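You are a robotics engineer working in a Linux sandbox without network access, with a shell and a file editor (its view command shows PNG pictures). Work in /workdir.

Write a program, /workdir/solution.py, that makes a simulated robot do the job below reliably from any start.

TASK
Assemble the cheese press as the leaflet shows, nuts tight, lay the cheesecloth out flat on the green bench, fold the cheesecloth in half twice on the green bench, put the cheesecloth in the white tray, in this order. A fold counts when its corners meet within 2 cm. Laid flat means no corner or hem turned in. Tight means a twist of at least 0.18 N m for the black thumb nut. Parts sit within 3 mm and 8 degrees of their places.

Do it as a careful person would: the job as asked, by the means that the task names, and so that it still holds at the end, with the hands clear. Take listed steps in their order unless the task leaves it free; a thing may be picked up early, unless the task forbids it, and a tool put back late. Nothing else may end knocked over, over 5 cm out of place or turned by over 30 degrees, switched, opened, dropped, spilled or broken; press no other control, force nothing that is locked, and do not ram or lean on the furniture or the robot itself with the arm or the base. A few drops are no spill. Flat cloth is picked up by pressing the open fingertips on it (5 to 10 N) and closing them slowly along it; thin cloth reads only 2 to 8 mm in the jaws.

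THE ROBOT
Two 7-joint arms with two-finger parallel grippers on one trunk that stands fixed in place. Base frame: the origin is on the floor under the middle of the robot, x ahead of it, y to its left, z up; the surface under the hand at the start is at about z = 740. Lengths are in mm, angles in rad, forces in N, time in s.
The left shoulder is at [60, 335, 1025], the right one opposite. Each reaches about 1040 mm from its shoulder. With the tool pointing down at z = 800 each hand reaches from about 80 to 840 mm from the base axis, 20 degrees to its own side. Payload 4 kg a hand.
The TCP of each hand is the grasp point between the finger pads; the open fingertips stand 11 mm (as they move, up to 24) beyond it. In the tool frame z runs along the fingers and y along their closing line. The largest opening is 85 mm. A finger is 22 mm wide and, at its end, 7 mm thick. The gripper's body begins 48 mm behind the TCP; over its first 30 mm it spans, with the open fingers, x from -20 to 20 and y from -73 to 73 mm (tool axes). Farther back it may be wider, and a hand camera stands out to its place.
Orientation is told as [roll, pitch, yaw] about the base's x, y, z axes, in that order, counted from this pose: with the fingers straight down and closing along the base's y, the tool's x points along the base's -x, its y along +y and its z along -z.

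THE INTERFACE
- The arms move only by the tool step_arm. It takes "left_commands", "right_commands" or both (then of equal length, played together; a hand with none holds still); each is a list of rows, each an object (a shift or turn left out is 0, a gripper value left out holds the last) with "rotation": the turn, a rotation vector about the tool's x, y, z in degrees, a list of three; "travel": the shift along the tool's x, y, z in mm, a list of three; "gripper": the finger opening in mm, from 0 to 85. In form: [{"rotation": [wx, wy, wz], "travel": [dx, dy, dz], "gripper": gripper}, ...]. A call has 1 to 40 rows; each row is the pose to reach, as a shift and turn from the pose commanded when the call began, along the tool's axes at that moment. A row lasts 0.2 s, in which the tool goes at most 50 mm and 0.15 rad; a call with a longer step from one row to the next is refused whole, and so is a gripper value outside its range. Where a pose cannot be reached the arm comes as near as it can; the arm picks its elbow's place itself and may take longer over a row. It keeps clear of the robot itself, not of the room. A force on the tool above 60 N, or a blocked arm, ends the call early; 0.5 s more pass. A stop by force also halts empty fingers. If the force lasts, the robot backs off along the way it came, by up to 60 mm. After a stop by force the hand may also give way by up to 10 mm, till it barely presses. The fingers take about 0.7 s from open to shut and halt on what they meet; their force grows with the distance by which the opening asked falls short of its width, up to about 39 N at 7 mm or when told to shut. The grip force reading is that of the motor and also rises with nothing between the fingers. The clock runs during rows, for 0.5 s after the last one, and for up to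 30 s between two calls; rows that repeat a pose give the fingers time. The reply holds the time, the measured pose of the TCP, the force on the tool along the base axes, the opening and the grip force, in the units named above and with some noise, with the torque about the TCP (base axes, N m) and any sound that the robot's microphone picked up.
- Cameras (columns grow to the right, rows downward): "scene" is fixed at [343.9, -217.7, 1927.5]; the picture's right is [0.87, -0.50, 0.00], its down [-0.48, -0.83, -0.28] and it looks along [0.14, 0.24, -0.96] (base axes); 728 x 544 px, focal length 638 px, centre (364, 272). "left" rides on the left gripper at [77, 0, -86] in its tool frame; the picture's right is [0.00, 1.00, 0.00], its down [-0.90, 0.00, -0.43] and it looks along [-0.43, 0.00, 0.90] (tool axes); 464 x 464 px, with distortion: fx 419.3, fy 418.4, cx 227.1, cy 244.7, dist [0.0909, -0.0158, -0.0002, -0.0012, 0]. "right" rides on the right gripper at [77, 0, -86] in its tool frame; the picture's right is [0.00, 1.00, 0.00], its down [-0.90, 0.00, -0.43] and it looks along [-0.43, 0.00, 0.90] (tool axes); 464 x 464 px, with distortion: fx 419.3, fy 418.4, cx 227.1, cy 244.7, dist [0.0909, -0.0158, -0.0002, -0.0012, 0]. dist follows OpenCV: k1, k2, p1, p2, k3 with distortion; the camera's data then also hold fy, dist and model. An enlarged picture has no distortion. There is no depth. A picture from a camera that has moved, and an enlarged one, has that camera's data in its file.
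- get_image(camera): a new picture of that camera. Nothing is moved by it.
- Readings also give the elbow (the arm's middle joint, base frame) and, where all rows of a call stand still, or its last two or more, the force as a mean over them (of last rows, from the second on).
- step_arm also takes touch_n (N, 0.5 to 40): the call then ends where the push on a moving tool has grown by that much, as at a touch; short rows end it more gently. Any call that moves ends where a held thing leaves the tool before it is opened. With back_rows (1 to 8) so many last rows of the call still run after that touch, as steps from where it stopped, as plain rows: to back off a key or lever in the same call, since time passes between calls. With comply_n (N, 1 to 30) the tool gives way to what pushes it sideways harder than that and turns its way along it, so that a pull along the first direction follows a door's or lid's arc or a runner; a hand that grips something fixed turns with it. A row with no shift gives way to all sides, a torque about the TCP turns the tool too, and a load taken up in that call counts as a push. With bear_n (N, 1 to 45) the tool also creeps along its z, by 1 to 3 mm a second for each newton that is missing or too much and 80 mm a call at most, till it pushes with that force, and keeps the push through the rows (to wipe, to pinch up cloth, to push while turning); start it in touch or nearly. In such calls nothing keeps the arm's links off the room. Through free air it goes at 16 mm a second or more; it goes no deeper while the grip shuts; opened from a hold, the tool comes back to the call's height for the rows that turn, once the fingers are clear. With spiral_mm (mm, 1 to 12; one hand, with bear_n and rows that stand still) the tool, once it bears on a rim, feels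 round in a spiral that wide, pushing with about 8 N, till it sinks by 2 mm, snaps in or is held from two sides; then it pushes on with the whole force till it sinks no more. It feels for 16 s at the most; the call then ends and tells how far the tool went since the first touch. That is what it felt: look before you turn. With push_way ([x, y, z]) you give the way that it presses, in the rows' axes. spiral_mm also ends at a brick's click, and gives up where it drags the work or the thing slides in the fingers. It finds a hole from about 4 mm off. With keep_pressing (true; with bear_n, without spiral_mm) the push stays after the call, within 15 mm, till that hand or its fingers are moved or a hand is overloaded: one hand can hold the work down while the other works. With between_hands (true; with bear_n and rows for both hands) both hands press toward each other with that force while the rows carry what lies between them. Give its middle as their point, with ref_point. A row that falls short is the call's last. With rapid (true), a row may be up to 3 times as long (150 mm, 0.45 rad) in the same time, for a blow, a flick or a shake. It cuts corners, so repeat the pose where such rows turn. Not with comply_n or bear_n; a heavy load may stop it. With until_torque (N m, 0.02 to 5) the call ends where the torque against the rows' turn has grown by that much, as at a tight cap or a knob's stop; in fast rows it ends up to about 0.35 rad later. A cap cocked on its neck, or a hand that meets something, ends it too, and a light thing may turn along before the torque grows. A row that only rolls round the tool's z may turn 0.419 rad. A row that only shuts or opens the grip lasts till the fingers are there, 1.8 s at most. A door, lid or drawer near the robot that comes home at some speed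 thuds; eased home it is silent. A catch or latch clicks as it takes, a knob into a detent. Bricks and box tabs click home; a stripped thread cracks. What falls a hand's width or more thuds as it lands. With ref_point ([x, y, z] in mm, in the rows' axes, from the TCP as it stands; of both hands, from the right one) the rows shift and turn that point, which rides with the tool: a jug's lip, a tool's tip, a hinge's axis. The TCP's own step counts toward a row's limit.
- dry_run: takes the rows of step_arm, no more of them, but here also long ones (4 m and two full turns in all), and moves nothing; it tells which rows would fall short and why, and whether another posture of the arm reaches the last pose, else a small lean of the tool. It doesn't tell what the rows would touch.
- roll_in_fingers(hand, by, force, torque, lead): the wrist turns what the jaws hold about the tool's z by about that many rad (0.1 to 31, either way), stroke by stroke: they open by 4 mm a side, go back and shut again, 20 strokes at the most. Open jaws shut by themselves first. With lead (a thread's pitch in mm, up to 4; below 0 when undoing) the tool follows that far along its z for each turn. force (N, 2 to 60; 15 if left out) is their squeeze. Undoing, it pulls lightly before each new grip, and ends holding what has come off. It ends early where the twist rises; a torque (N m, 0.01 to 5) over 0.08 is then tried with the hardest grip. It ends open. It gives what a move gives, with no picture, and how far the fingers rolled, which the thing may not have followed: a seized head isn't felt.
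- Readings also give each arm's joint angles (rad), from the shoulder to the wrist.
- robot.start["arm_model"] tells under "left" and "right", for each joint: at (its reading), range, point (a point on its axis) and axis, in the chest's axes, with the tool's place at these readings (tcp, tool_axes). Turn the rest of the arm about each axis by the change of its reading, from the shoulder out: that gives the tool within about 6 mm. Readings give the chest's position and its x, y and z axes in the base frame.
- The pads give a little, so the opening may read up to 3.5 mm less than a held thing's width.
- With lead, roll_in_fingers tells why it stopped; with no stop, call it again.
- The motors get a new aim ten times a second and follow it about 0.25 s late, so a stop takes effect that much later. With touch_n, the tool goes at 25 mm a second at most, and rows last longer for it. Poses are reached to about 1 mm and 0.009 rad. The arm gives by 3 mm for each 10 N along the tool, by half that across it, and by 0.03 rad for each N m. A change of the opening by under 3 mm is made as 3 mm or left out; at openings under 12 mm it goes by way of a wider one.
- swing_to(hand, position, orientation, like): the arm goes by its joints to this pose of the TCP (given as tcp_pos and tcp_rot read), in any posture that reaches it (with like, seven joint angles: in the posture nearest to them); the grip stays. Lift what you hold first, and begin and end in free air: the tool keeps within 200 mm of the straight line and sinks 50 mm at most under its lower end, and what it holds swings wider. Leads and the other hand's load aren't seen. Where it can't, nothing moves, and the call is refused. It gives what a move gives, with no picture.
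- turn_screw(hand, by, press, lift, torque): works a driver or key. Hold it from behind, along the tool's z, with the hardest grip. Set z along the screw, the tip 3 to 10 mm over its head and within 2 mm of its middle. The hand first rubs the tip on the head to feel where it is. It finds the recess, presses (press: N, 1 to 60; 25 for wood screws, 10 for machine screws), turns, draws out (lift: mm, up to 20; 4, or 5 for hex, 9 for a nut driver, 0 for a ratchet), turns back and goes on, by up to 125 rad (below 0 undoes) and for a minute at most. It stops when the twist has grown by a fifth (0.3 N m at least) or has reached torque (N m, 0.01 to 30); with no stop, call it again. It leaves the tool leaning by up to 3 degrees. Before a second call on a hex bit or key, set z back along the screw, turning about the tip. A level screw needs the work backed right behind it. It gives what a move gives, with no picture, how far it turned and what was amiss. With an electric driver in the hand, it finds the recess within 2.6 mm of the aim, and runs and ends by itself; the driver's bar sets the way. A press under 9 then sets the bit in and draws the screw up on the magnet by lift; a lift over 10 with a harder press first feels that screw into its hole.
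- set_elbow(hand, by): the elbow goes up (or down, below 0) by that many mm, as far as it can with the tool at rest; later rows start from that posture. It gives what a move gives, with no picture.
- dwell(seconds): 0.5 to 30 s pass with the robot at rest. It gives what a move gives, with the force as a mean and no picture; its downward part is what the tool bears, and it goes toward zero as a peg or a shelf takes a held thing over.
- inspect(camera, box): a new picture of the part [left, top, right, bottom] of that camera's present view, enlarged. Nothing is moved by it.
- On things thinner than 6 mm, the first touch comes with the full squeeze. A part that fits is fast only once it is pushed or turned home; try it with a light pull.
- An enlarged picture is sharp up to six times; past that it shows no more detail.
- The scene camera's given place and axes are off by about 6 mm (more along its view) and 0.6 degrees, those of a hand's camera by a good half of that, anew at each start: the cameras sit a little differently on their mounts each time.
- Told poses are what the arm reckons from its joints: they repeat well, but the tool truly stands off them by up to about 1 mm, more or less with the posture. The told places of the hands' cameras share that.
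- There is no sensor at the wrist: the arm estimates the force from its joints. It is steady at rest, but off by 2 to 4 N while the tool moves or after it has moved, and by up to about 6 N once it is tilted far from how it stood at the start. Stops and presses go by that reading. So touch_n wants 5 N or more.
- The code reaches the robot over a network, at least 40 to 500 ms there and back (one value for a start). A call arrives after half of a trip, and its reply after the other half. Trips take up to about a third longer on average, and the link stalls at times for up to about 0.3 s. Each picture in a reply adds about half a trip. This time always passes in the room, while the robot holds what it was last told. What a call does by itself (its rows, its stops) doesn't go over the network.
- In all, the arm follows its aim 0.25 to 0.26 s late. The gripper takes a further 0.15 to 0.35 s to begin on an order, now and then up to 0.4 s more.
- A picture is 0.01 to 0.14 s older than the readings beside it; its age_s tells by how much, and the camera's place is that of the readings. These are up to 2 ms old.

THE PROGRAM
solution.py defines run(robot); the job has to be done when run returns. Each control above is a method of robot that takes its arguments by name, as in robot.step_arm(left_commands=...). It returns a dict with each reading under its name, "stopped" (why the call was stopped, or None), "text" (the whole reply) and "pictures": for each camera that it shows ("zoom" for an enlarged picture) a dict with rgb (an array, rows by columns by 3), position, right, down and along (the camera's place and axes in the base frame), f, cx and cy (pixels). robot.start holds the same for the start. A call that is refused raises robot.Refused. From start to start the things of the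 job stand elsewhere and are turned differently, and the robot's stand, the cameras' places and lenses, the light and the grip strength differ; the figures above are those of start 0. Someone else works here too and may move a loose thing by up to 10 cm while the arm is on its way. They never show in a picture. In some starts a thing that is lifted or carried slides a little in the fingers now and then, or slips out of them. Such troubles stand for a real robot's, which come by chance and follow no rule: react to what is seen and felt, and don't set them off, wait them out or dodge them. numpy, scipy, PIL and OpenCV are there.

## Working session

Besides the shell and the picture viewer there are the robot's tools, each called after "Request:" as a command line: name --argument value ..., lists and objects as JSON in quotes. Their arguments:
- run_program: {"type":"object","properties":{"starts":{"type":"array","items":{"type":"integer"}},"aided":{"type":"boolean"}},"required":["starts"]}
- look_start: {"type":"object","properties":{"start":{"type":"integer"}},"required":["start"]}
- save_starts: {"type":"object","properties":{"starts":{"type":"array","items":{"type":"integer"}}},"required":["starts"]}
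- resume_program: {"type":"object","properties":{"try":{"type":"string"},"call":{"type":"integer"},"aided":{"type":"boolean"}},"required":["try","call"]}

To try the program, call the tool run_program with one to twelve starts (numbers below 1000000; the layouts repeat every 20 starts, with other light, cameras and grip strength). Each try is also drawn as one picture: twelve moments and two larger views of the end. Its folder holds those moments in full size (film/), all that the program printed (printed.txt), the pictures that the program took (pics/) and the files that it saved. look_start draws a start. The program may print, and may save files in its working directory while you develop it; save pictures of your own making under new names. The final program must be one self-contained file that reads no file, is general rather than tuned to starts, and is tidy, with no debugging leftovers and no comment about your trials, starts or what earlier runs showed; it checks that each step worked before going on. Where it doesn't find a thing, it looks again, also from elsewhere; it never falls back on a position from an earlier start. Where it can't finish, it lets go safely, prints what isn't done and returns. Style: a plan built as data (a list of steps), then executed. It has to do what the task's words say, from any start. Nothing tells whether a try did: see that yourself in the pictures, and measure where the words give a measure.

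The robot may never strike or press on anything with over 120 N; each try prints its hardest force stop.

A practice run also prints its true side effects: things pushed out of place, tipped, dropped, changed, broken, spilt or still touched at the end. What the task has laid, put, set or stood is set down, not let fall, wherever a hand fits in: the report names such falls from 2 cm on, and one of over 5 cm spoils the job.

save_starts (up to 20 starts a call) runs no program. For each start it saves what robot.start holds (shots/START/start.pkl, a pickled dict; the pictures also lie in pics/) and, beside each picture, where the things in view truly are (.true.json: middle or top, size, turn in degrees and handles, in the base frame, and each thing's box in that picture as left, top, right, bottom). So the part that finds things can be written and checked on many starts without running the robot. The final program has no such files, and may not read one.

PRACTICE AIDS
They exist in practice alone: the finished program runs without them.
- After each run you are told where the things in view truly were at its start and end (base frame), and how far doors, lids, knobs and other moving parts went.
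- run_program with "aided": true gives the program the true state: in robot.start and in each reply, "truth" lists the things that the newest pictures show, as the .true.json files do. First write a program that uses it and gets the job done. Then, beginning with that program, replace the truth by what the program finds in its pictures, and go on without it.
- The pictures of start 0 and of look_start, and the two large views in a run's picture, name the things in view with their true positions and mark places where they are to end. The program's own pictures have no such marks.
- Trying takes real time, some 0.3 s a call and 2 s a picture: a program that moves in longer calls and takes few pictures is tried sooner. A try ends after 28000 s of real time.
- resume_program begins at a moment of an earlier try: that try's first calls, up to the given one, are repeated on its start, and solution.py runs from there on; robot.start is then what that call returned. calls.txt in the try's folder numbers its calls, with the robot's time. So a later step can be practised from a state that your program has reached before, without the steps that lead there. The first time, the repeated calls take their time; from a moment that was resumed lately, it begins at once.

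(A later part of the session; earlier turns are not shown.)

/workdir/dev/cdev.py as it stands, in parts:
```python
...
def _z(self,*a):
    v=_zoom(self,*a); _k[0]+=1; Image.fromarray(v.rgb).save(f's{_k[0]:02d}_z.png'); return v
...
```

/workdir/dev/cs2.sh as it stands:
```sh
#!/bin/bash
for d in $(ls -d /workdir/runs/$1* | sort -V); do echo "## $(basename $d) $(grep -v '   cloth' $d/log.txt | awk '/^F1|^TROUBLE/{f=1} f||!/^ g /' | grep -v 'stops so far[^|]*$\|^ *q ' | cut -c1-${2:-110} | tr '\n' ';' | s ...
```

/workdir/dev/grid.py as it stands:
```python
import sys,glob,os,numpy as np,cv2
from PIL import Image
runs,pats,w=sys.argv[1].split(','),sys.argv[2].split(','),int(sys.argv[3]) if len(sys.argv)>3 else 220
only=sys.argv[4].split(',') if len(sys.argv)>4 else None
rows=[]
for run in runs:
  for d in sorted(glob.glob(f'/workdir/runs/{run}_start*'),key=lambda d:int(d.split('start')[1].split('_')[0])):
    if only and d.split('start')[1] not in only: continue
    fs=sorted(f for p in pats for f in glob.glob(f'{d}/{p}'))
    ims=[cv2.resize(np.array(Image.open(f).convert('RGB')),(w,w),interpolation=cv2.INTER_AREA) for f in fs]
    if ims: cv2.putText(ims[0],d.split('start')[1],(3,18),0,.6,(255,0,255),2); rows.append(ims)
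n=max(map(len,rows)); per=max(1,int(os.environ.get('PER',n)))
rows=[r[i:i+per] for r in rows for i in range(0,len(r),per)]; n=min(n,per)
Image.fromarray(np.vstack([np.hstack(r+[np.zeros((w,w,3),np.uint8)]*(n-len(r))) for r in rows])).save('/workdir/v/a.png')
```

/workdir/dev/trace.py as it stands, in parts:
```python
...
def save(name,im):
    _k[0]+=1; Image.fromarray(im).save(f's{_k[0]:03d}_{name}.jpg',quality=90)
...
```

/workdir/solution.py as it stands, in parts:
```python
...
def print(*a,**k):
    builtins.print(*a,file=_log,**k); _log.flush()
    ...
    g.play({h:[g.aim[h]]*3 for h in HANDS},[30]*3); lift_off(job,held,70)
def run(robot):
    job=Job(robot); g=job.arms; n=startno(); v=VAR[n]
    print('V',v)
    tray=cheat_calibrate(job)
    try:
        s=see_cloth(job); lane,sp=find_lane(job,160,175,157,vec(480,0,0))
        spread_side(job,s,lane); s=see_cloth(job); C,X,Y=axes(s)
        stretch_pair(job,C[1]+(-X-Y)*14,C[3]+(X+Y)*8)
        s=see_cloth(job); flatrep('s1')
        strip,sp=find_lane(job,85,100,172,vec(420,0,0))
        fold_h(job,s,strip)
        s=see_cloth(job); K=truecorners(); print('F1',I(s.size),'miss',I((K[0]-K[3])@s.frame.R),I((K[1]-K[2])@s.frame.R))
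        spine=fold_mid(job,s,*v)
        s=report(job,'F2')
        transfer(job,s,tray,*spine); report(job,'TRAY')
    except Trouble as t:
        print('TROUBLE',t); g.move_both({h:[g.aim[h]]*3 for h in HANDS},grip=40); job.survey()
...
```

Request:
run_program --starts '[213,233,253,74,94,193,76]' --aided true

```text
start 213: the program ran to its end; ended at 282 s after 103 calls; force stops 0; side effects: none; picture: runs/052_start213/film.png
truly, at the start (base frame, mm): cheese press base middle [640.0, 304.0, 810.0], turned -148.0 degrees; cheese hoop middle [421.0, 391.0, 775.0], turned 24.0 degrees; wooden follower middle [395.0, 248.0, 784.0], turned 89.0 degrees; press bar middle [312.0, 312.0, 766.0], turned -88.0 degrees; black thumb nut middle [290.0, 170.0, 757.0], turned 18.0 degrees; black thumb nut middle [415.0, 147.0, 757.0], turned 173.0 degrees; cheesecloth middle [509.0, -70.0, 751.0], its own corners [[639.0, -145.0, 741.0], [651.0, 20.0, 741.0], [358.0, 10.0, 741.0], [401.0, -207.0, 741.0]], 59% lying open; green bench top [663.0, -170.0, 740.0], turned -90.0 degrees; cloth tray top [595.0, -349.0, 744.0], turned -102.0 degrees; white tray middle [595.0, -349.0, 755.0], turned -102.0 degrees; press parts board middle [383.0, 280.0, 748.0], turned -88.0 degrees
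truly, at the end (base frame, mm): cheese press base middle [640.0, 304.0, 810.0], turned -148.0 degrees; cheese hoop middle [421.0, 391.0, 775.0], turned 24.0 degrees; wooden follower middle [395.0, 248.0, 784.0], turned 89.0 degrees; press bar middle [312.0, 312.0, 766.0], turned -88.0 degrees; black thumb nut middle [290.0, 170.0, 757.0], turned 18.0 degrees; black thumb nut middle [415.0, 147.0, 757.0], turned 173.0 degrees; cheesecloth middle [616.0, -385.0, 750.0], its own corners [[504.0, -367.0, 747.0], [507.0, -360.0, 746.0], [551.0, -303.0, 750.0], [546.0, -320.0, 746.0]], 29% lying open; green bench top [663.0, -170.0, 740.0], turned -90.0 degrees; cloth tray top [604.0, -352.0, 744.0], turned -103.0 degrees; brown shorts middle [661.0, -632.0, 772.0], its own corners (two of the hem, then the upper outer ends) [[618.0, -593.0, 741.0], [638.0, -699.0, 741.0], [666.0, -710.0, 763.0], [575.0, -600.0, 741.0]], the middle of its top edge [675.0, -712.0, 791.0], 21% lying open; white tray middle [604.0, -352.0, 755.0], turned -103.0 degrees; press parts board middle [383.0, 280.0, 748.0], turned -88.0 degrees

start 233: the program ran to its end; ended at 266 s after 103 calls; force stops 0; side effects: none; picture: runs/052_start233/film.png
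truly, at the start (base frame, mm): cheese press base middle [640.0, 304.0, 810.0], turned -148.0 degrees; cheese hoop middle [421.0, 391.0, 775.0], turned 24.0 degrees; wooden follower middle [395.0, 248.0, 784.0], turned 89.0 degrees; press bar middle [312.0, 312.0, 766.0], turned -88.0 degrees; black thumb nut middle [290.0, 170.0, 757.0], turned 18.0 degrees; black thumb nut middle [415.0, 147.0, 757.0], turned 173.0 degrees; cheesecloth middle [509.0, -70.0, 751.0], its own corners [[639.0, -145.0, 741.0], [651.0, 20.0, 741.0], [358.0, 10.0, 741.0], [401.0, -207.0, 741.0]], 59% lying open; green bench top [663.0, -170.0, 740.0], turned -90.0 degrees; cloth tray top [595.0, -349.0, 744.0], turned -102.0 degrees; press parts board middle [383.0, 280.0, 748.0], turned -88.0 degrees; white tray middle [595.0, -349.0, 755.0], turned -102.0 degrees; cheese press leaflet middle [915.0, -67.0, 873.0], turned -91.0 degrees
truly, at the end (base frame, mm): cheese press base middle [640.0, 304.0, 810.0], turned -148.0 degrees; cheese hoop middle [421.0, 391.0, 775.0], turned 24.0 degrees; wooden follower middle [395.0, 248.0, 784.0], turned 89.0 degrees; press bar middle [312.0, 312.0, 766.0], turned -88.0 degrees; black thumb nut middle [290.0, 170.0, 757.0], turned 18.0 degrees; black thumb nut middle [415.0, 147.0, 757.0], turned 173.0 degrees; cheesecloth middle [626.0, -358.0, 750.0], its own corners [[578.0, -261.0, 746.0], [536.0, -297.0, 745.0], [562.0, -273.0, 752.0], [599.0, -260.0, 748.0]], 29% lying open; green bench top [663.0, -170.0, 740.0], turned -90.0 degrees; cloth tray top [595.0, -349.0, 744.0], turned -102.0 degrees; brown shorts middle [661.0, -632.0, 772.0], its own corners (two of the hem, then the upper outer ends) [[618.0, -593.0, 741.0], [638.0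, -699.0, 741.0], [666.0, -710.0, 763.0], [575.0, -600.0, 741.0]], the middle of its top edge [675.0, -712.0, 791.0], 21% lying open; white tray middle [595.0, -349.0, 755.0], turned -102.0 degrees; press parts board middle [383.0, 280.0, 748.0], turned -88.0 degrees

start 253: the program ran to its end; ended at 304 s after 103 calls; force stops 0; side effects: none; picture: runs/052_start253/film.png
truly, at the start (base frame, mm): cheese press base middle [640.0, 304.0, 810.0], turned -149.0 degrees; cheese hoop middle [421.0, 391.0, 775.0], turned 24.0 degrees; wooden follower middle [395.0, 248.0, 784.0], turned 89.0 degrees; press bar middle [312.0, 312.0, 766.0], turned -88.0 degrees; black thumb nut middle [290.0, 170.0, 757.0], turned 18.0 degrees; black thumb nut middle [415.0, 147.0, 757.0], turned 173.0 degrees; cheesecloth middle [509.0, -70.0, 751.0], its own corners [[639.0, -145.0, 741.0], [651.0, 20.0, 741.0], [358.0, 10.0, 741.0], [401.0, -207.0, 741.0]], 59% lying open; green bench top [663.0, -170.0, 740.0], turned -90.0 degrees; cloth tray top [595.0, -350.0, 744.0], turned -102.0 degrees; press parts board middle [383.0, 280.0, 748.0], turned -88.0 degrees; white tray middle [595.0, -350.0, 755.0], turned -102.0 degrees
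truly, at the end (base frame, mm): cheese press base middle [640.0, 304.0, 810.0], turned -149.0 degrees; cheese hoop middle [421.0, 391.0, 775.0], turned 24.0 degrees; wooden follower middle [395.0, 248.0, 784.0], turned 89.0 degrees; press bar middle [312.0, 312.0, 766.0], turned -88.0 degrees; black thumb nut middle [290.0, 170.0, 757.0], turned 18.0 degrees; black thumb nut middle [415.0, 147.0, 757.0], turned 173.0 degrees; cheesecloth middle [596.0, -349.0, 755.0], its own corners [[500.0, -280.0, 753.0], [502.0, -295.0, 745.0], [645.0, -275.0, 745.0], [543.0, -266.0, 745.0]], 28% lying open; green bench top [663.0, -170.0, 740.0], turned -90.0 degrees; cloth tray top [595.0, -350.0, 744.0], turned -102.0 degrees; brown shorts middle [661.0, -632.0, 772.0], its own corners (two of the hem, then the upper outer ends) [[618.0, -593.0, 741.0], [638.0, -700.0, 741.0], [666.0, -711.0, 763.0], [575.0, -600.0, 741.0]], the middle of its top edge [674.0, -712.0, 791.0], 21% lying open; white tray middle [595.0, -350.0, 755.0], turned -102.0 degrees; press parts board middle [383.0, 280.0, 748.0], turned -88.0 degrees

start 74: the program ran to its end; ended at 276 s after 103 calls; force stops 0; side effects: none; picture: runs/052_start74/film.png
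truly, at the start (base frame, mm): cheese press base middle [592.0, 342.0, 810.0], turned -40.0 degrees; cheese hoop middle [401.0, 391.0, 775.0], turned 178.0 degrees; wooden follower middle [389.0, 296.0, 784.0], turned -90.0 degrees; press bar middle [279.0, 356.0, 766.0], turned -90.0 degrees; black thumb nut middle [256.0, 187.0, 757.0], turned -122.0 degrees; black thumb nut middle [349.0, 216.0, 757.0], turned -90.0 degrees; cheesecloth middle [412.0, 29.0, 749.0], its own corners [[541.0, -58.0, 741.0], [555.0, 101.0, 741.0], [262.0, 113.0, 741.0], [296.0, -108.0, 741.0]], 57% lying open; green bench top [613.0, -120.0, 740.0], turned -90.0 degrees; cloth tray top [527.0, -323.0, 744.0], turned -87.0 degrees; press parts board middle [349.0, 321.0, 748.0], turned -90.0 degrees; white tray middle [527.0, -323.0, 755.0], turned -87.0 degrees
truly, at the end (base frame, mm): cheese press base middle [592.0, 342.0, 810.0], turned -40.0 degrees; cheese hoop middle [401.0, 391.0, 775.0], turned 178.0 degrees; wooden follower middle [389.0, 296.0, 784.0], turned -90.0 degrees; press bar middle [279.0, 356.0, 766.0], turned -90.0 degrees; black thumb nut middle [256.0, 187.0, 757.0], turned -122.0 degrees; black thumb nut middle [349.0, 216.0, 757.0], turned -90.0 degrees; cheesecloth middle [532.0, -335.0, 753.0], its own corners [[445.0, -320.0, 752.0], [519.0, -329.0, 747.0], [524.0, -229.0, 755.0], [432.0, -270.0, 745.0]], 29% lying open; green bench top [613.0, -120.0, 740.0], turned -90.0 degrees; cloth tray top [527.0, -323.0, 744.0], turned -87.0 degrees; brown shorts middle [611.0, -582.0, 772.0], its own corners (two of the hem, then the upper outer ends) [[568.0, -543.0, 741.0], [588.0, -649.0, 741.0], [616.0, -661.0, 763.0], [525.0, -550.0, 741.0]], the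 middle of its top edge [625.0, -662.0, 791.0], 21% lying open; press parts board middle [349.0, 321.0, 748.0], turned -90.0 degrees; white tray middle [527.0, -323.0, 755.0], turned -87.0 degrees

start 94: the program ran to its end; ended at 249 s after 101 calls; force stops 0; side effects: none; picture: runs/052_start94/film.png
truly, at the start (base frame, mm): cheese press base middle [592.0, 342.0, 810.0], turned -40.0 degrees; cheese hoop middle [401.0, 391.0, 775.0], turned 178.0 degrees; wooden follower middle [389.0, 296.0, 784.0], turned -90.0 degrees; press bar middle [279.0, 356.0, 766.0], turned -90.0 degrees; black thumb nut middle [256.0, 187.0, 757.0], turned -123.0 degrees; black thumb nut middle [349.0, 216.0, 757.0], turned -90.0 degrees; cheesecloth middle [412.0, 28.0, 749.0], its own corners [[541.0, -58.0, 741.0], [555.0, 101.0, 741.0], [262.0, 113.0, 741.0], [296.0, -108.0, 741.0]], 57% lying open; green bench top [613.0, -120.0, 740.0], turned -90.0 degrees; cloth tray top [527.0, -323.0, 744.0], turned -87.0 degrees; press parts board middle [349.0, 321.0, 748.0], turned -90.0 degrees; white tray middle [527.0, -323.0, 755.0], turned -87.0 degrees
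truly, at the end (base frame, mm): cheese press base middle [592.0, 342.0, 810.0], turned -40.0 degrees; cheese hoop middle [401.0, 391.0, 775.0], turned 178.0 degrees; wooden follower middle [389.0, 296.0, 784.0], turned -90.0 degrees; press bar middle [279.0, 356.0, 766.0], turned -90.0 degrees; black thumb nut middle [256.0, 187.0, 757.0], turned -123.0 degrees; black thumb nut middle [349.0, 216.0, 757.0], turned -90.0 degrees; cheesecloth middle [401.0, -311.0, 764.0], its own corners [[424.0, -349.0, 746.0], [418.0, -309.0, 745.0], [479.0, -231.0, 745.0], [433.0, -229.0, 776.0]], 29% lying open; green bench top [613.0, -120.0, 740.0], turned -90.0 degrees; cloth tray top [527.0, -323.0, 744.0], turned -87.0 degrees; brown shorts middle [611.0, -582.0, 772.0], its own corners (two of the hem, then the upper outer ends) [[568.0, -543.0, 741.0], [588.0, -650.0, 741.0], [616.0, -661.0, 763.0], [525.0, -550.0, 741.0]], the middle of its top edge [624.0, -662.0, 791.0], 21% lying open; press parts board middle [349.0, 321.0, 748.0], turned -90.0 degrees; white tray middle [527.0, -323.0, 755.0], turned -87.0 degrees

start 193: the program ran to its end; ended at 180 s after 77 calls; force stops 0; side effects: none; picture: runs/052_start193/film.png
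truly, at the start (base frame, mm): cheese press base middle [640.0, 304.0, 810.0], turned -148.0 degrees; cheese hoop middle [421.0, 391.0, 775.0], turned 24.0 degrees; wooden follower middle [395.0, 248.0, 784.0], turned 89.0 degrees; press bar middle [312.0, 312.0, 766.0], turned -88.0 degrees; black thumb nut middle [290.0, 170.0, 757.0], turned 18.0 degrees; black thumb nut middle [415.0, 147.0, 757.0], turned 173.0 degrees; cheesecloth middle [509.0, -70.0, 751.0], its own corners [[639.0, -145.0, 741.0], [651.0, 20.0, 741.0], [358.0, 10.0, 741.0], [401.0, -207.0, 741.0]], 59% lying open; green bench top [663.0, -170.0, 740.0], turned -90.0 degrees; cloth tray top [595.0, -349.0, 744.0], turned -102.0 degrees; press parts board middle [383.0, 280.0, 748.0], turned -88.0 degrees; white tray middle [595.0, -349.0, 755.0], turned -102.0 degrees; cheese press leaflet middle [915.0, -67.0, 873.0], turned -91.0 degrees
truly, at the end (base frame, mm): cheese press base middle [640.0, 304.0, 810.0], turned -148.0 degrees; cheese hoop middle [421.0, 391.0, 775.0], turned 24.0 degrees; wooden follower middle [395.0, 248.0, 784.0], turned 89.0 degrees; press bar middle [312.0, 312.0, 766.0], turned -88.0 degrees; black thumb nut middle [290.0, 170.0, 757.0], turned 18.0 degrees; black thumb nut middle [415.0, 147.0, 757.0], turned 173.0 degrees; cheesecloth middle [437.0, -48.0, 774.0], its own corners [[482.0, -112.0, 741.0], [412.0, -29.0, 740.0], [379.0, -15.0, 741.0], [443.0, -121.0, 741.0]], 16% lying open; green bench top [663.0, -170.0, 740.0], turned -90.0 degrees; cloth tray top [595.0, -349.0, 744.0], turned -102.0 degrees; brown shorts middle [661.0, -632.0, 772.0], its own corners (two of the hem, then the upper outer ends) [[618.0, -593.0, 741.0], [638.0, -699.0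, 741.0], [666.0, -710.0, 763.0], [575.0, -600.0, 741.0]], the middle of its top edge [675.0, -712.0, 791.0], 21% lying open; white tray middle [595.0, -349.0, 755.0], turned -102.0 degrees; press parts board middle [383.0, 280.0, 748.0], turned -88.0 degrees

start 76: the program ran to its end; ended at 254 s after 103 calls; force stops 0; side effects: none; picture: runs/052_start76/film.png
truly, at the start (base frame, mm): cheese press base middle [620.0, 285.0, 810.0], turned -95.0 degrees; cheese hoop middle [362.0, 386.0, 775.0], turned -10.0 degrees; wooden follower middle [378.0, 273.0, 784.0], turned -89.0 degrees; press bar middle [267.0, 331.0, 766.0], turned -89.0 degrees; black thumb nut middle [274.0, 191.0, 757.0], turned -89.0 degrees; black thumb nut middle [386.0, 178.0, 757.0], turned 67.0 degrees; cheesecloth middle [482.0, 20.0, 748.0], its own corners [[615.0, -100.0, 741.0], [625.0, 99.0, 741.0], [332.0, 100.0, 741.0], [369.0, -115.0, 741.0]], 59% lying open; green bench top [613.0, -120.0, 740.0], turned -90.0 degrees; cloth tray top [455.0, -320.0, 744.0], turned -83.0 degrees; press parts board middle [338.0, 298.0, 748.0], turned -89.0 degrees; white tray middle [455.0, -320.0, 755.0], turned -83.0 degrees
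truly, at the end (base frame, mm): cheese press base middle [620.0, 285.0, 810.0], turned -95.0 degrees; cheese hoop middle [362.0, 387.0, 775.0], turned -10.0 degrees; wooden follower middle [378.0, 274.0, 784.0], turned -89.0 degrees; press bar middle [267.0, 332.0, 766.0], turned -89.0 degrees; black thumb nut middle [274.0, 192.0, 757.0], turned -89.0 degrees; black thumb nut middle [386.0, 179.0, 757.0], turned 67.0 degrees; cheesecloth middle [457.0, -369.0, 759.0], its own corners [[416.0, -379.0, 745.0], [451.0, -402.0, 744.0], [410.0, -283.0, 750.0], [378.0, -281.0, 745.0]], 27% lying open; green bench top [613.0, -120.0, 740.0], turned -90.0 degrees; cloth tray top [455.0, -320.0, 744.0], turned -83.0 degrees; brown shorts middle [611.0, -582.0, 772.0], its own corners (two of the hem, then the upper outer ends) [[568.0, -543.0, 741.0], [588.0, -650.0, 741.0], [616.0, -661.0, 763.0], [525.0, -550.0, 741.0]], the middle of its top edge [624.0, -662.0, 791.0], 21% lying open; white tray middle [455.0, -320.0, 755.0], turned -83.0 degrees; press parts board middle [338.0, 298.0, 748.0], turned -89.0 degrees
```

```bash
cd /workdir; dev/cs2.sh 052 160 | sed 's/s0 w[^;]*;s1 w[^;]*;//'; python3 dev/grid.py 052 's*far.png,s*mid.png,s*held.png,s*hang.png' 190
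```

```text
## 052_start74 V (22,48,10,80);F1 [156,317] miss [0,-2,-1] [9,0,-1]; g 2.3; far x [-54,-62,-61,-53] y [-161,152,144,-156] z [2,1,2,3]; far x [-46,-43,-41,-43] y [-138,135,126,-134] z [2,1,2,3]; far x [-15,-8,-5,-11] y [-131,130,122,-126] z [2,1,2,3]; held x [-23,-10,-12,-22] y [-115,126,107,-100] z [2,2,1,2]; g 3.6 2.3; hang x [-1,5,2,-5] y [-9,6,7,-3] z [66,60,82,85];F2 [161,158] SPREAD 25 x [-1,5,0,-3] y [9,11,-7,-12] z [1,2,3,1]; g 5.6 2.0; g 4.9 2.0; h x [21,32,-54,1] y [-6,4,12,-10] z [1,1,80,19]; g 4.9 1.6; laid x [-40,28,56,-43] y [-26,-50,50,25] z [14,6,12,5];TRAY [157,152] SPREAD 121 x [-39,34,50,-46] y [-29,-46,53,22] z [12,7,15,5]; 
## 052_start76 V (30,40,10,100);F1 [158,316] miss [-3,3,0] [2,6,0]; g 2.1; far x [-53,-59,-59,-48] y [-159,154,142,-158] z [1,1,2,2]; far x [2,-20,-20,8] y [-165,145,134,-163] z [1,1,2,2]; far x [51,27,28,57] y [-165,144,132,-164] z [1,1,2,2]; held x [53,28,29,41] y [-165,144,132,-143] z [1,1,2,1]; g 1.6 1.6; hang x [34,73,-58,-50] y [-56,51,2,2] z [1,1,42,42];F2 [162,162] SPREAD 199 x [17,113,-72,-58] y [4,56,-19,-41] z [1,6,1,10]; g 1.6 1.6; g 1.6 1.6; h x [40,79,-52,-67] y [30,38,-34,-35] z [1,1,39,45]; g 1.6 1.6; laid x [6,46,-10,-41] y [-39,-57,51,45] z [4,4,8,4];TRAY [152,170] SPREAD 141 x [-15,7,18,-10] y [-40,-75,50,65] z [5,4,10,5]; 
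## 052_start94 V (38,48,10,60);F1 [157,317] miss [0,1,-3] [1,6,-1]; g 1.9; far x [-59,-57,-57,-56] y [-150,157,148,-148] z [1,1,2,4]; far x [-39,-39,-39,-36] y [-143,148,139,-142] z [1,1,2,4]; far x [-12,-13,-12,-9] y [-140,143,134,-139] z [1,1,2,4]; held x [-28,-22,-20,-34] y [-121,128,121,-106] z [2,1,2,4]; g 2.9 1.9; hang x [-7,8,8,-10] y [-17,16,16,-14] z [62,57,63,79]; !! swing_to was refused: it found no way there; nothing moved;F2 [164,153] SPREAD 46 x [6,3,4,-14] y [4,13,13,-29] z [1,1,2,1]; g 1.6 7.0; g 1.6 1.6; h x [43,26,-53,-16] y [-5,30,-7,-18] z [1,1,36,41]; g 1.6 0.6;TROUBLE the left hand does not hold the cloth; 
## 052_start193 V (22,40,40,60);F1 [156,316] miss [2,-6,-13] [-4,4,-1]; g 1.5; far x [-47,-49,-47,-43] y [-159,151,139,-146] z [1,2,2,13]; far x [-24,-32,-29,-18] y [-156,142,130,-143] z [1,2,2,13]; far x [2,-13,-9,9] y [-154,133,121,-140] z [1,2,2,13]; held x [3,-15,-13,10] y [-156,128,115,-142] z [1,2,2,13]; g 0.0 1.5;TROUBLE the left hand does not hold the cloth; 
## 052_start213 V (30,48,3,40);F1 [153,325] miss [-3,-20,-15] [4,-11,1]; g 4.3; far x [-40,-55,-50,-42] y [-162,148,152,-143] z [1,2,1,15]; far x [-23,-45,-40,-24] y [-163,142,146,-144] z [1,2,1,15]; far x [-2,-26,-21,-3] y [-164,141,146,-145] z [1,2,1,15]; held x [-1,-27,-23,-14] y [-164,139,143,-138] z [1,1,1,12]; g 1.9 2.5; hang x [29,15,-37,-7] y [-10,-2,21,-9] z [8,12,58,56];F2 [152,167] SPREAD 79 x [26,22,-40,-8] y [28,30,-14,-44] z [1,2,1,10]; g 6.8 2.5; g 2.5 2.5; h x [37,28,-43,-22] y [4,3,-2,-4] z [10,11,48,60]; g 2.5 2.5; laid x [-17,-15,15,16] y [-34,-27,39,22] z [7,5,9,9];TRAY [171,150] SPREAD 79 x [-26,-22,28,21] y [-27,-20,31,15] z [7,6,10,6]; 
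## 052_start233 V (30,48,3,80);F1 [155,316] miss [1,1,0] [23,-3,0]; g 4.3; far x [-54,-36,-54,-54] y [-155,151,155,-147] z [1,1,1,2]; far x [-41,-11,-29,-40] y [-136,140,143,-129] z [1,1,1,2]; far x [-4,27,10,-3] y [-132,139,140,-124] z [1,1,1,2]; held x [-14,27,9,-16] y [-117,139,140,-100] z [1,1,1,1]; g 2.0 2.3; hang x [-14,24,6,-16] y [-7,9,4,-6] z [71,35,47,92];F2 [154,157] SPREAD 92 x [-14,27,6,-19] y [-9,32,26,-48] z [1,1,1,1]; g 4.0 10.1; g 2.9 9.5; h x [-13,24,6,-16] y [-4,4,4,-3] z [77,45,52,99]; g 2.9 7.6; laid x [11,-37,-7,33] y [11,-20,2,8] z [6,5,9,7];TRAY [173,162] SPREAD 73 x [7,-28,-7,27] y [13,-30,-1,18] z [6,5,12,8]; 
## 052_start253 V (30,48,20,60);F1 [152,321] miss [1,-15,-10] [0,-9,1]; g 2.9; far x [-56,-62,-49,-61] y [-161,152,152,-130] z [2,1,1,10]; far x [-51,-58,-44,-51] y [-142,133,133,-111] z [2,1,2,10]; far x [-36,-40,-25,-33] y [-127,119,120,-96] z [2,1,2,10]; held x [-53,-49,-35,-39] y [-97,102,106,-61] z [1,1,1,13]; g 3.6 2.9; hang x [-7,-5,9,3] y [-2,9,3,-10] z [84,80,80,120];F2 [155,165] SPREAD 44 x [3,-4,9,-8] y [6,10,12,-28] z [1,13,5,1]; g 3.6 1.9; g 3.6 1.9; h x [25,32,-59,2] y [-18,-7,46,-21] z [2,9,79,34]; g 3.6 1.9; laid x [-47,-47,96,-1] y [9,-7,-16,14] z [13,5,5,5];TRAY [163,137] SPREAD 145 x [-44,-37,90,-9] y [-18,-31,38,11] z [13,5,5,5]; 
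```

View /workdir/v/a.png

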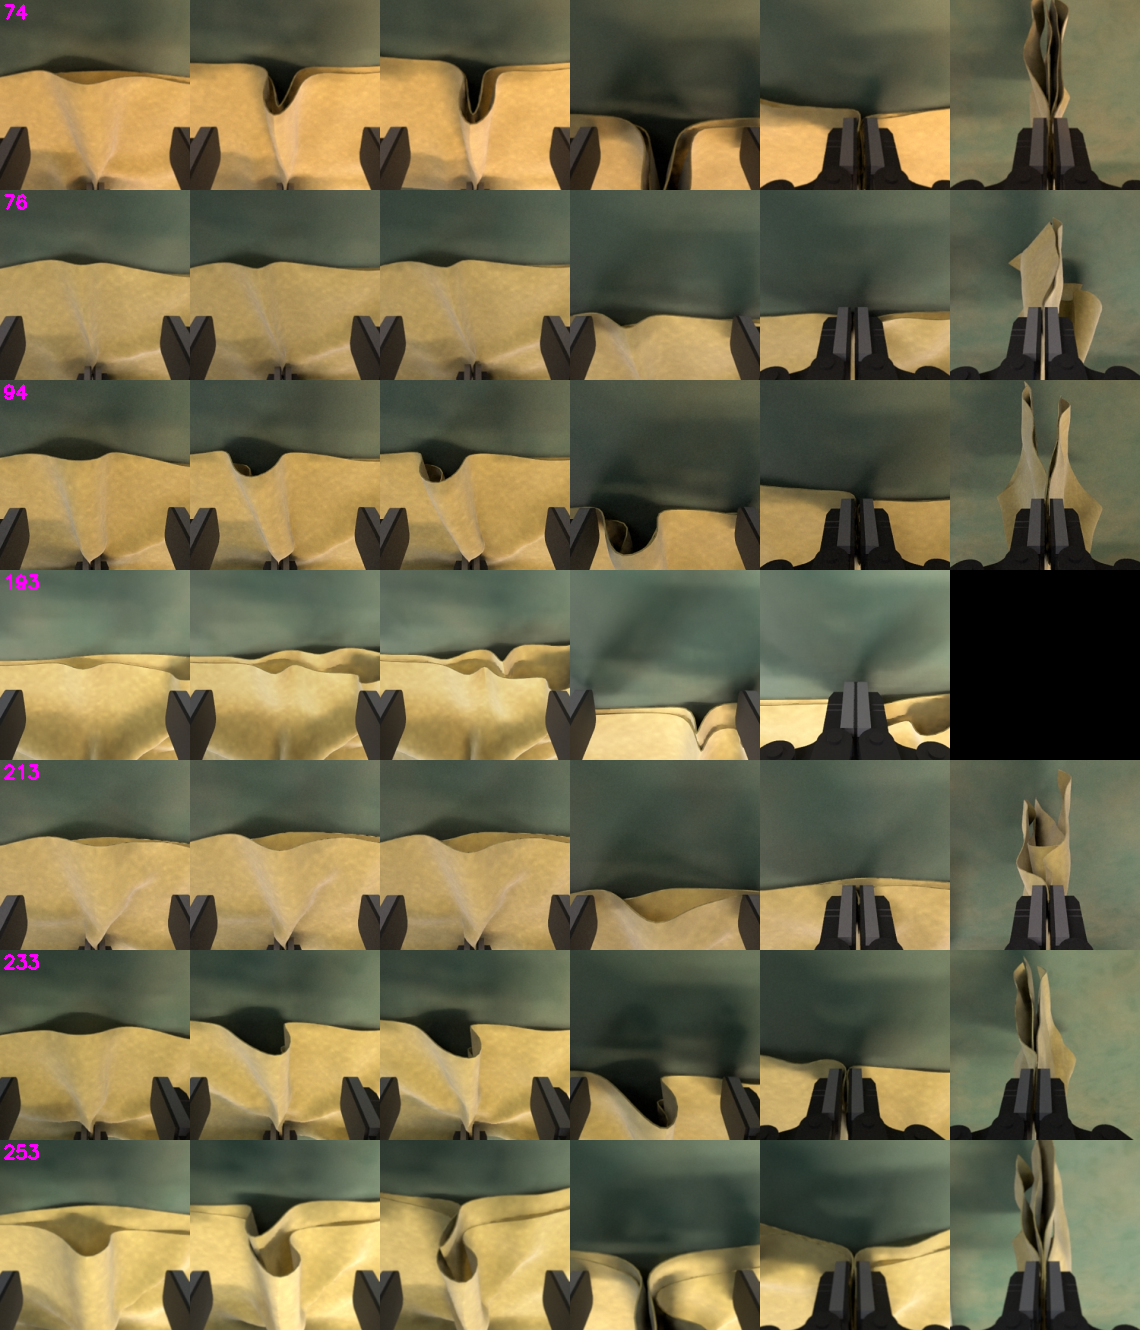

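```bash
cd /workdir; python3 - <<'E'
s=open('runs/046_start173/solution.py').read()
a=s.index('def fold_over'); print(s[a:s.index('\ndef ',a+10)])
print(s[s.index('def run('):])
E
for r in 039 040 041 042 043 044 045 046; do echo "== $r $(ls -d runs/$r* | wc -l)"; for d in runs/${r}_*; do echo "$(basename $d) $(grep -h '^V\|^F2\|^TRAY\|^TROUBLE' $d/log.txt | cut -c1-100| tr '\n' ';' | sed 's/, /,/g')"; done; done
```

```text
def fold_over(job,s,far,short=34,height=13,op=44,outside=5,dwell=0,crease=False):
    C,X,Y=axes(s); near=[h for h in HANDS if h!=far][0]; k=int(SIDE[far]); o=s.frame.yaw-k*PI/2
    a,b=((C[0],C[3]),(C[1],C[2]))[::k]
    N,to=({far:Nip(e[0]-X*20,o,k,.2),near:Nip(e[1]+X*16,o,k,-.28)} for e in (a,b))
    held=scoop(job,N,op,8,outside)
    ends={h:n.moved(short) for h,n in to.items()}
    D=np.mean([norm(ends[h].point-held[h].point) for h in held])
    st=lambda sh,z: posed({h:held[h].toward(ends[h],sh) for h in held},0,z)
    carry(job,st(.04,18),st(.42,.42*D),st(.58,.42*D),st(.88,height+.12*D),speed=110); check_holding(job)
    carry(job,st(1,height),speed=60,rest=1)
    open_along(job,{h:-along(n.out) for h,n in to.items()},56); lift_off(job); zs(job,'c',near); print(' z0',I(truecorners()[:,2]-740))
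    pat(job,to,[(40,12),(14,11),(6,7)])
    if dwell: job.arms.call('dwell',seconds=dwell)
    lift_off(job); zs(job,'c',near)
    if crease:
        pat(job,{h:n.moved(148) for h,n in to.items()},[(0,20),(0,10),(0,5)],8); job.arms.call('dwell',seconds=max(dwell,1)); lift_off(job)
def run(robot):
    job=Job(robot); g=job.arms; n=startno(); v=VAR[n]
    print('V',v)
    tray=cheat_calibrate(job)
    try:
        s=see_cloth(job); lane,sp=find_lane(job,160,175,157,vec(480,0,0))
        spread_side(job,s,lane); s=see_cloth(job); C,X,Y=axes(s)
        stretch_pair(job,C[1]+(-X-Y)*14,C[3]+(X+Y)*8)
        s=see_cloth(job); flatrep('s1')
        strip,sp=find_lane(job,85,100,172,vec(420,0,0))
        fold_h(job,s,strip)
        s=see_cloth(job); K=truecorners(); print('F1',I(s.size),'miss',I((K[0]-K[3])@s.frame.R),I((K[1]-K[2])@s.frame.R))
        if v in 'abc': fold_flip(job,s,'right',v)
        elif v in 'de': fold_wide(job,s,'right',82 if v=='d' else 63)
        else: fold_mid(job,s,'right',v)
        s=report(job,'F2')
    except Trouble as t:
        print('TROUBLE',t); g.move_both({h:[g.aim[h]]*3 for h in HANDS},grip=40); job.survey()
VAR=dict(zip(range(73,200,20),'abcdefg'))

== 039 7
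039_start235 V ('left',0,0,(50,5,9,0.07,0));TROUBLE swing_to was refused: it found no way there; nothing moved;
039_start50 V ('left',10,0,(44,4,9,0.05,3));F2 [158,153] SPREAD 21 x [-12,3,9,-1] y [3,-9,3,3] z [13,1,1,4];TRAY [160,171] SPREAD 75 x [9,-21,13,-1] y [31,-39,7,1] z [14,6,5,8];
039_start53 V ('right',10,1,(50,5,9,0.07,0));F2 [159,159] SPREAD 9 x [4,-3,-4,3] y [-2,4,0,-2] z [1,15,14,2];TRAY [149,152] SPREAD 9 x [-3,5,-1,-1] y [3,1,-1,-3] z [5,20,20,5];
039_start54 V ('right',0,1,(44,4,9,0.05,3));F2 [159,163] SPREAD 17 x [-1,6,-1,-4] y [4,-2,-9,8] z [1,16,15,1];TRAY [143,152] SPREAD 140 x [-20,8,6,6] y [74,-56,-63,45] z [5,18,17,5];
039_start63 V ('left',10,1,(50,5,9,0.07,0));TROUBLE swing_to was refused: it found no way there; nothing moved;
039_start69 V ('right',0,0,(44,4,9,0.05,3));F2 [156,166] SPREAD 20 x [1,1,2,-4] y [3,-1,-11,9] z [1,15,15,1];TRAY [163,156] SPREAD 93 x [-30,23,33,-26] y [34,-31,-36,33] z [5,18,18,7];
039_start76 V ('right',10,0,(50,5,9,0.07,0));F2 [158,159] SPREAD 21 x [-1,-7,-6,14] y [-1,1,-3,3] z [1,21,21,2];TRAY [140,163] SPREAD 93 x [26,-20,-6,0] y [32,-31,-47,46] z [4,33,5,4];
== 040 1
040_start15 
== 041 1
041_start54 F2 [159,162] SPREAD 17 x [-1,6,-1,-4] y [4,-2,-9,8] z [1,16,15,1];TRAY [168,162] SPREAD 125 x [-29,32,24,-28] y [64,-44,-49,28] z [33,18,17,16];
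== 042 1
042_start76 F2 [158,157] SPREAD 23 x [-1,-6,-8,15] y [0,2,-4,2] z [1,21,15,2];TRAY [150,155] SPREAD 23 x [-7,-3,-2,11] y [1,13,-9,-5] z [5,18,19,11];
== 043 1
043_start54 F2 [159,163] SPREAD 17 x [-1,6,-1,-4] y [4,-2,-9,8] z [1,16,15,1];V 0;
== 044 1
044_start54 F2 [159,163] SPREAD 17 x [-1,6,-1,-4] y [4,-2,-9,8] z [1,16,15,1];V 1;
== 045 1
045_start54 F2 [159,163] SPREAD 17 x [-1,6,-1,-4] y [4,-2,-9,8] z [1,16,15,1];V 2;
== 046 7
046_start113 V c;F2 [153,153] SPREAD 56 x [9,-7,-7,4] y [27,-27,-11,11] z [1,1,1,1];
046_start133 V d;F2 [163,141] SPREAD 55 x [-13,17,14,-18] y [-25,15,23,-12] z [1,21,23,2];
046_start153 V e;TROUBLE the left hand does not hold the cloth;
046_start173 V f;F2 [159,161] SPREAD 20 x [8,-4,-7,3] y [7,6,-6,-7] z [1,1,2,1];
046_start193 V g;F2 [180,158] SPREAD 163 x [89,18,-47,-60] y [31,11,-8,-35] z [1,4,1,1];
046_start73 V a;F2 [173,154] SPREAD 52 x [-13,12,15,-14] y [15,-30,6,9] z [1,2,3,1];
046_start93 V b;F2 [163,156] SPREAD 28 x [7,-6,-9,8] y [15,-8,-8,1] z [1,1,2,1];
```

```bash
cd /workdir; for d in runs/04[89]_* runs/05[012]_*; do echo "$(basename $d | sed 's/_start/ /') $(grep -h '^s0\|^s1\|^F1' $d/log.txt | cut -c4-100| sed 's/, /,/g; s/K[23] //g; s/miss//' | tr '\n' '|')"; done | sort -k2,2n -k1,1; python3 - <<'E'
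from PIL import Image
import glob,cv2,numpy as np
rows=[]
for r in('052_start213','052_start233','052_start253','050_start74','051_start173','052_start94'):
    z=sorted(glob.glob(f'/workdir/runs/{r}/s*_z.png'))[1:4]
    ims=[cv2.resize(np.array(Image.open(f).convert('RGB')),(330,330),interpolation=cv2.INTER_AREA) for f in z]
    cv2.putText(ims[0],r,(3,18),0,.6,(255,0,255),2); rows.append(np.hstack(ims))
Image.fromarray(np.vstack([np.hstack(rows[i:i+2]) for i in(0,2,4)])).save('/workdir/v/a.png')
E
```

```text
048 74 w 311 [-315,148,0] [-310,-138,0]|w 316 [-320,141,0] [-311,-170,0]|[154,316]  [7,-4,-2] [-2,0,-1]|
049 74 w 310 [-315,149,0] [-310,-128,0]|w 314 [-320,144,0] [-307,-164,10]|[156,316]  [-4,0,-9] [1,6,0]|
050 74 w 309 [-315,148,0] [-311,-137,0]|w 316 [-319,144,0] [-312,-167,0]|[159,318]  [68,-21,1] [-1,-18,1]|
051 74 w 310 [-314,145,0] [-310,-134,0]|w 317 [-319,141,0] [-311,-167,0]|[156,316]  [-1,2,0] [2,6,0]|
052 74 w 311 [-315,144,0] [-310,-137,1]|w 316 [-320,142,0] [-311,-169,0]|[156,317]  [0,-2,-1] [9,0,-1]|
048 76 w 309 [-314,149,0] [-310,-134,1]|w 315 [-320,146,0] [-313,-167,0]|[156,314]  [1,0,-1] [2,-2,0]|
049 76 w 310 [-313,153,0] [-310,-134,1]|w 316 [-319,148,0] [-313,-167,0]|[158,318]  [2,-1,-1] [0,1,-1]|
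050 76 w 310 [-314,154,0] [-311,-138,1]|w 316 [-320,145,0] [-312,-170,0]|[158,316]  [1,3,-1] [1,5,-1]|
051 76 w 310 [-313,152,0] [-307,-130,0]|w 315 [-318,144,0] [-312,-169,0]|[158,317]  [-1,4,-1] [0,4,0]|
052 76 w 308 [-312,154,0] [-309,-124,16]|w 314 [-317,138,0] [-306,-171,0]|[158,316]  [-3,3,0] [2,6,0]|
048 94 w 309 [-316,144,0] [-309,-135,0]|w 315 [-317,139,0] [-310,-172,1]|[157,316]  [2,4,-2] [2,6,0]|
049 94 w 310 [-314,148,0] [-309,-124,0]|w 315 [-320,145,0] [-312,-138,0]|[156,323]  [1,-13,-2] [-11,-9,1]|
050 94 w 310 [-315,148,0] [-309,-127,0]|w 312 [-318,142,0] [-311,-158,1]|[157,317]  [-1,1,-2] [1,5,0]|
051 94 w 311 [-315,149,0] [-308,-127,0]|w 315 [-319,145,0] [-313,-169,1]|[157,317]  [3,0,-4] [-1,3,-1]|
052 94 w 307 [-314,155,0] [-309,-130,0]|w 315 [-319,142,0] [-312,-170,0]|[157,317]  [0,1,-3] [1,6,-1]|
048 173 w 308 [-314,147,0] [-308,-130,0]|w 314 [-319,143,0] [-311,-168,0]|[156,315]  [-1,1,-1] [1,3,0]|
049 173 w 309 [-313,152,0] [-307,-126,0]|w 315 [-319,146,0] [-314,-166,0]|[152,321]  [5,-13,-3] [-3,-11,1]|
050 173 w 307 [-313,153,0] [-307,-123,0]|w 315 [-319,149,0] [-314,-163,0]|[154,319]  [1,-8,-1] [20,-8,1]|
051 173 w 308 [-311,149,1] [-308,-125,0]|w 315 [-319,147,0] [-312,-166,0]|[154,324]  [6,-17,-2] [-10,-15,1]|
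052 193 w 309 [-302,148,0] [-308,-122,0]|w 316 [-313,141,1] [-296,-152,0]|[156,316]  [2,-6,-13] [-4,4,-1]|
048 213 w 308 [-313,155,1] [-310,-133,0]|w 315 [-321,147,0] [-314,-164,0]|[157,317]  [3,-2,-2] [0,3,-1]|
049 213 w 310 [-314,153,0] [-311,-135,1]|w 315 [-320,147,0] [-314,-165,0]|[157,317]  [4,-2,-2] [-2,1,-1]|
050 213 w 308 [-314,155,0] [-311,-139,1]|w 314 [-321,146,0] [-314,-166,0]|[157,316]  [4,0,-2] [1,5,-1]|
051 213 w 308 [-313,155,0] [-311,-130,1]|w 314 [-319,149,0] [-315,-161,0]|[156,316]  [4,-3,-1] [-1,3,-1]|
052 213 w 310 [-312,157,0] [-308,-122,0]|w 315 [-320,149,0] [-296,-154,0]|[153,325]  [-3,-20,-15] [4,-11,1]|
048 233 w 308 [-313,152,0] [-310,-133,1]|w 314 [-319,147,0] [-314,-164,0]|[157,316]  [2,1,-2] [1,7,0]|
049 233 w 309 [-314,152,0] [-308,-128,0]|w 314 [-320,145,0] [-313,-167,0]|[157,317]  [0,0,-1] [1,4,-1]|
050 233 w 310 [-314,155,0] [-308,-125,0]|w 316 [-320,148,0] [-313,-140,0]|[157,316]  [1,-1,-3] [2,6,0]|
051 233 w 309 [-312,155,0] [-307,-124,0]|w 316 [-319,151,0] [-295,-152,0]|[155,316]  [-8,-8,-13] [7,4,0]|
052 233 w 309 [-313,153,0] [-309,-125,1]|w 314 [-319,147,0] [-313,-163,0]|[155,316]  [1,1,0] [23,-3,0]|
048 253 w 310 [-313,152,0] [-308,-128,0]|w 315 [-320,148,0] [-314,-165,0]|[152,322]  [6,-12,-1] [-2,-9,1]|
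049 253 w 309 [-314,151,0] [-308,-124,0]|w 315 [-319,148,0] [-313,-162,0]|[155,317]  [3,-2,-2] [3,1,0]|
050 253 w 309 [-313,150,0] [-309,-129,1]|w 315 [-319,150,0] [-313,-165,0]|[156,318]  [0,-2,-1] [-1,-2,0]|
051 253 w 308 [-313,152,0] [-307,-124,0]|w 315 [-320,150,0] [-313,-162,0]|[155,317]  [2,-3,-1] [0,0,-1]|
052 253 w 308 [-313,153,0] [-308,-124,0]|w 316 [-320,145,0] [-296,-153,0]|[152,321]  [1,-15,-10] [0,-9,1]|
```

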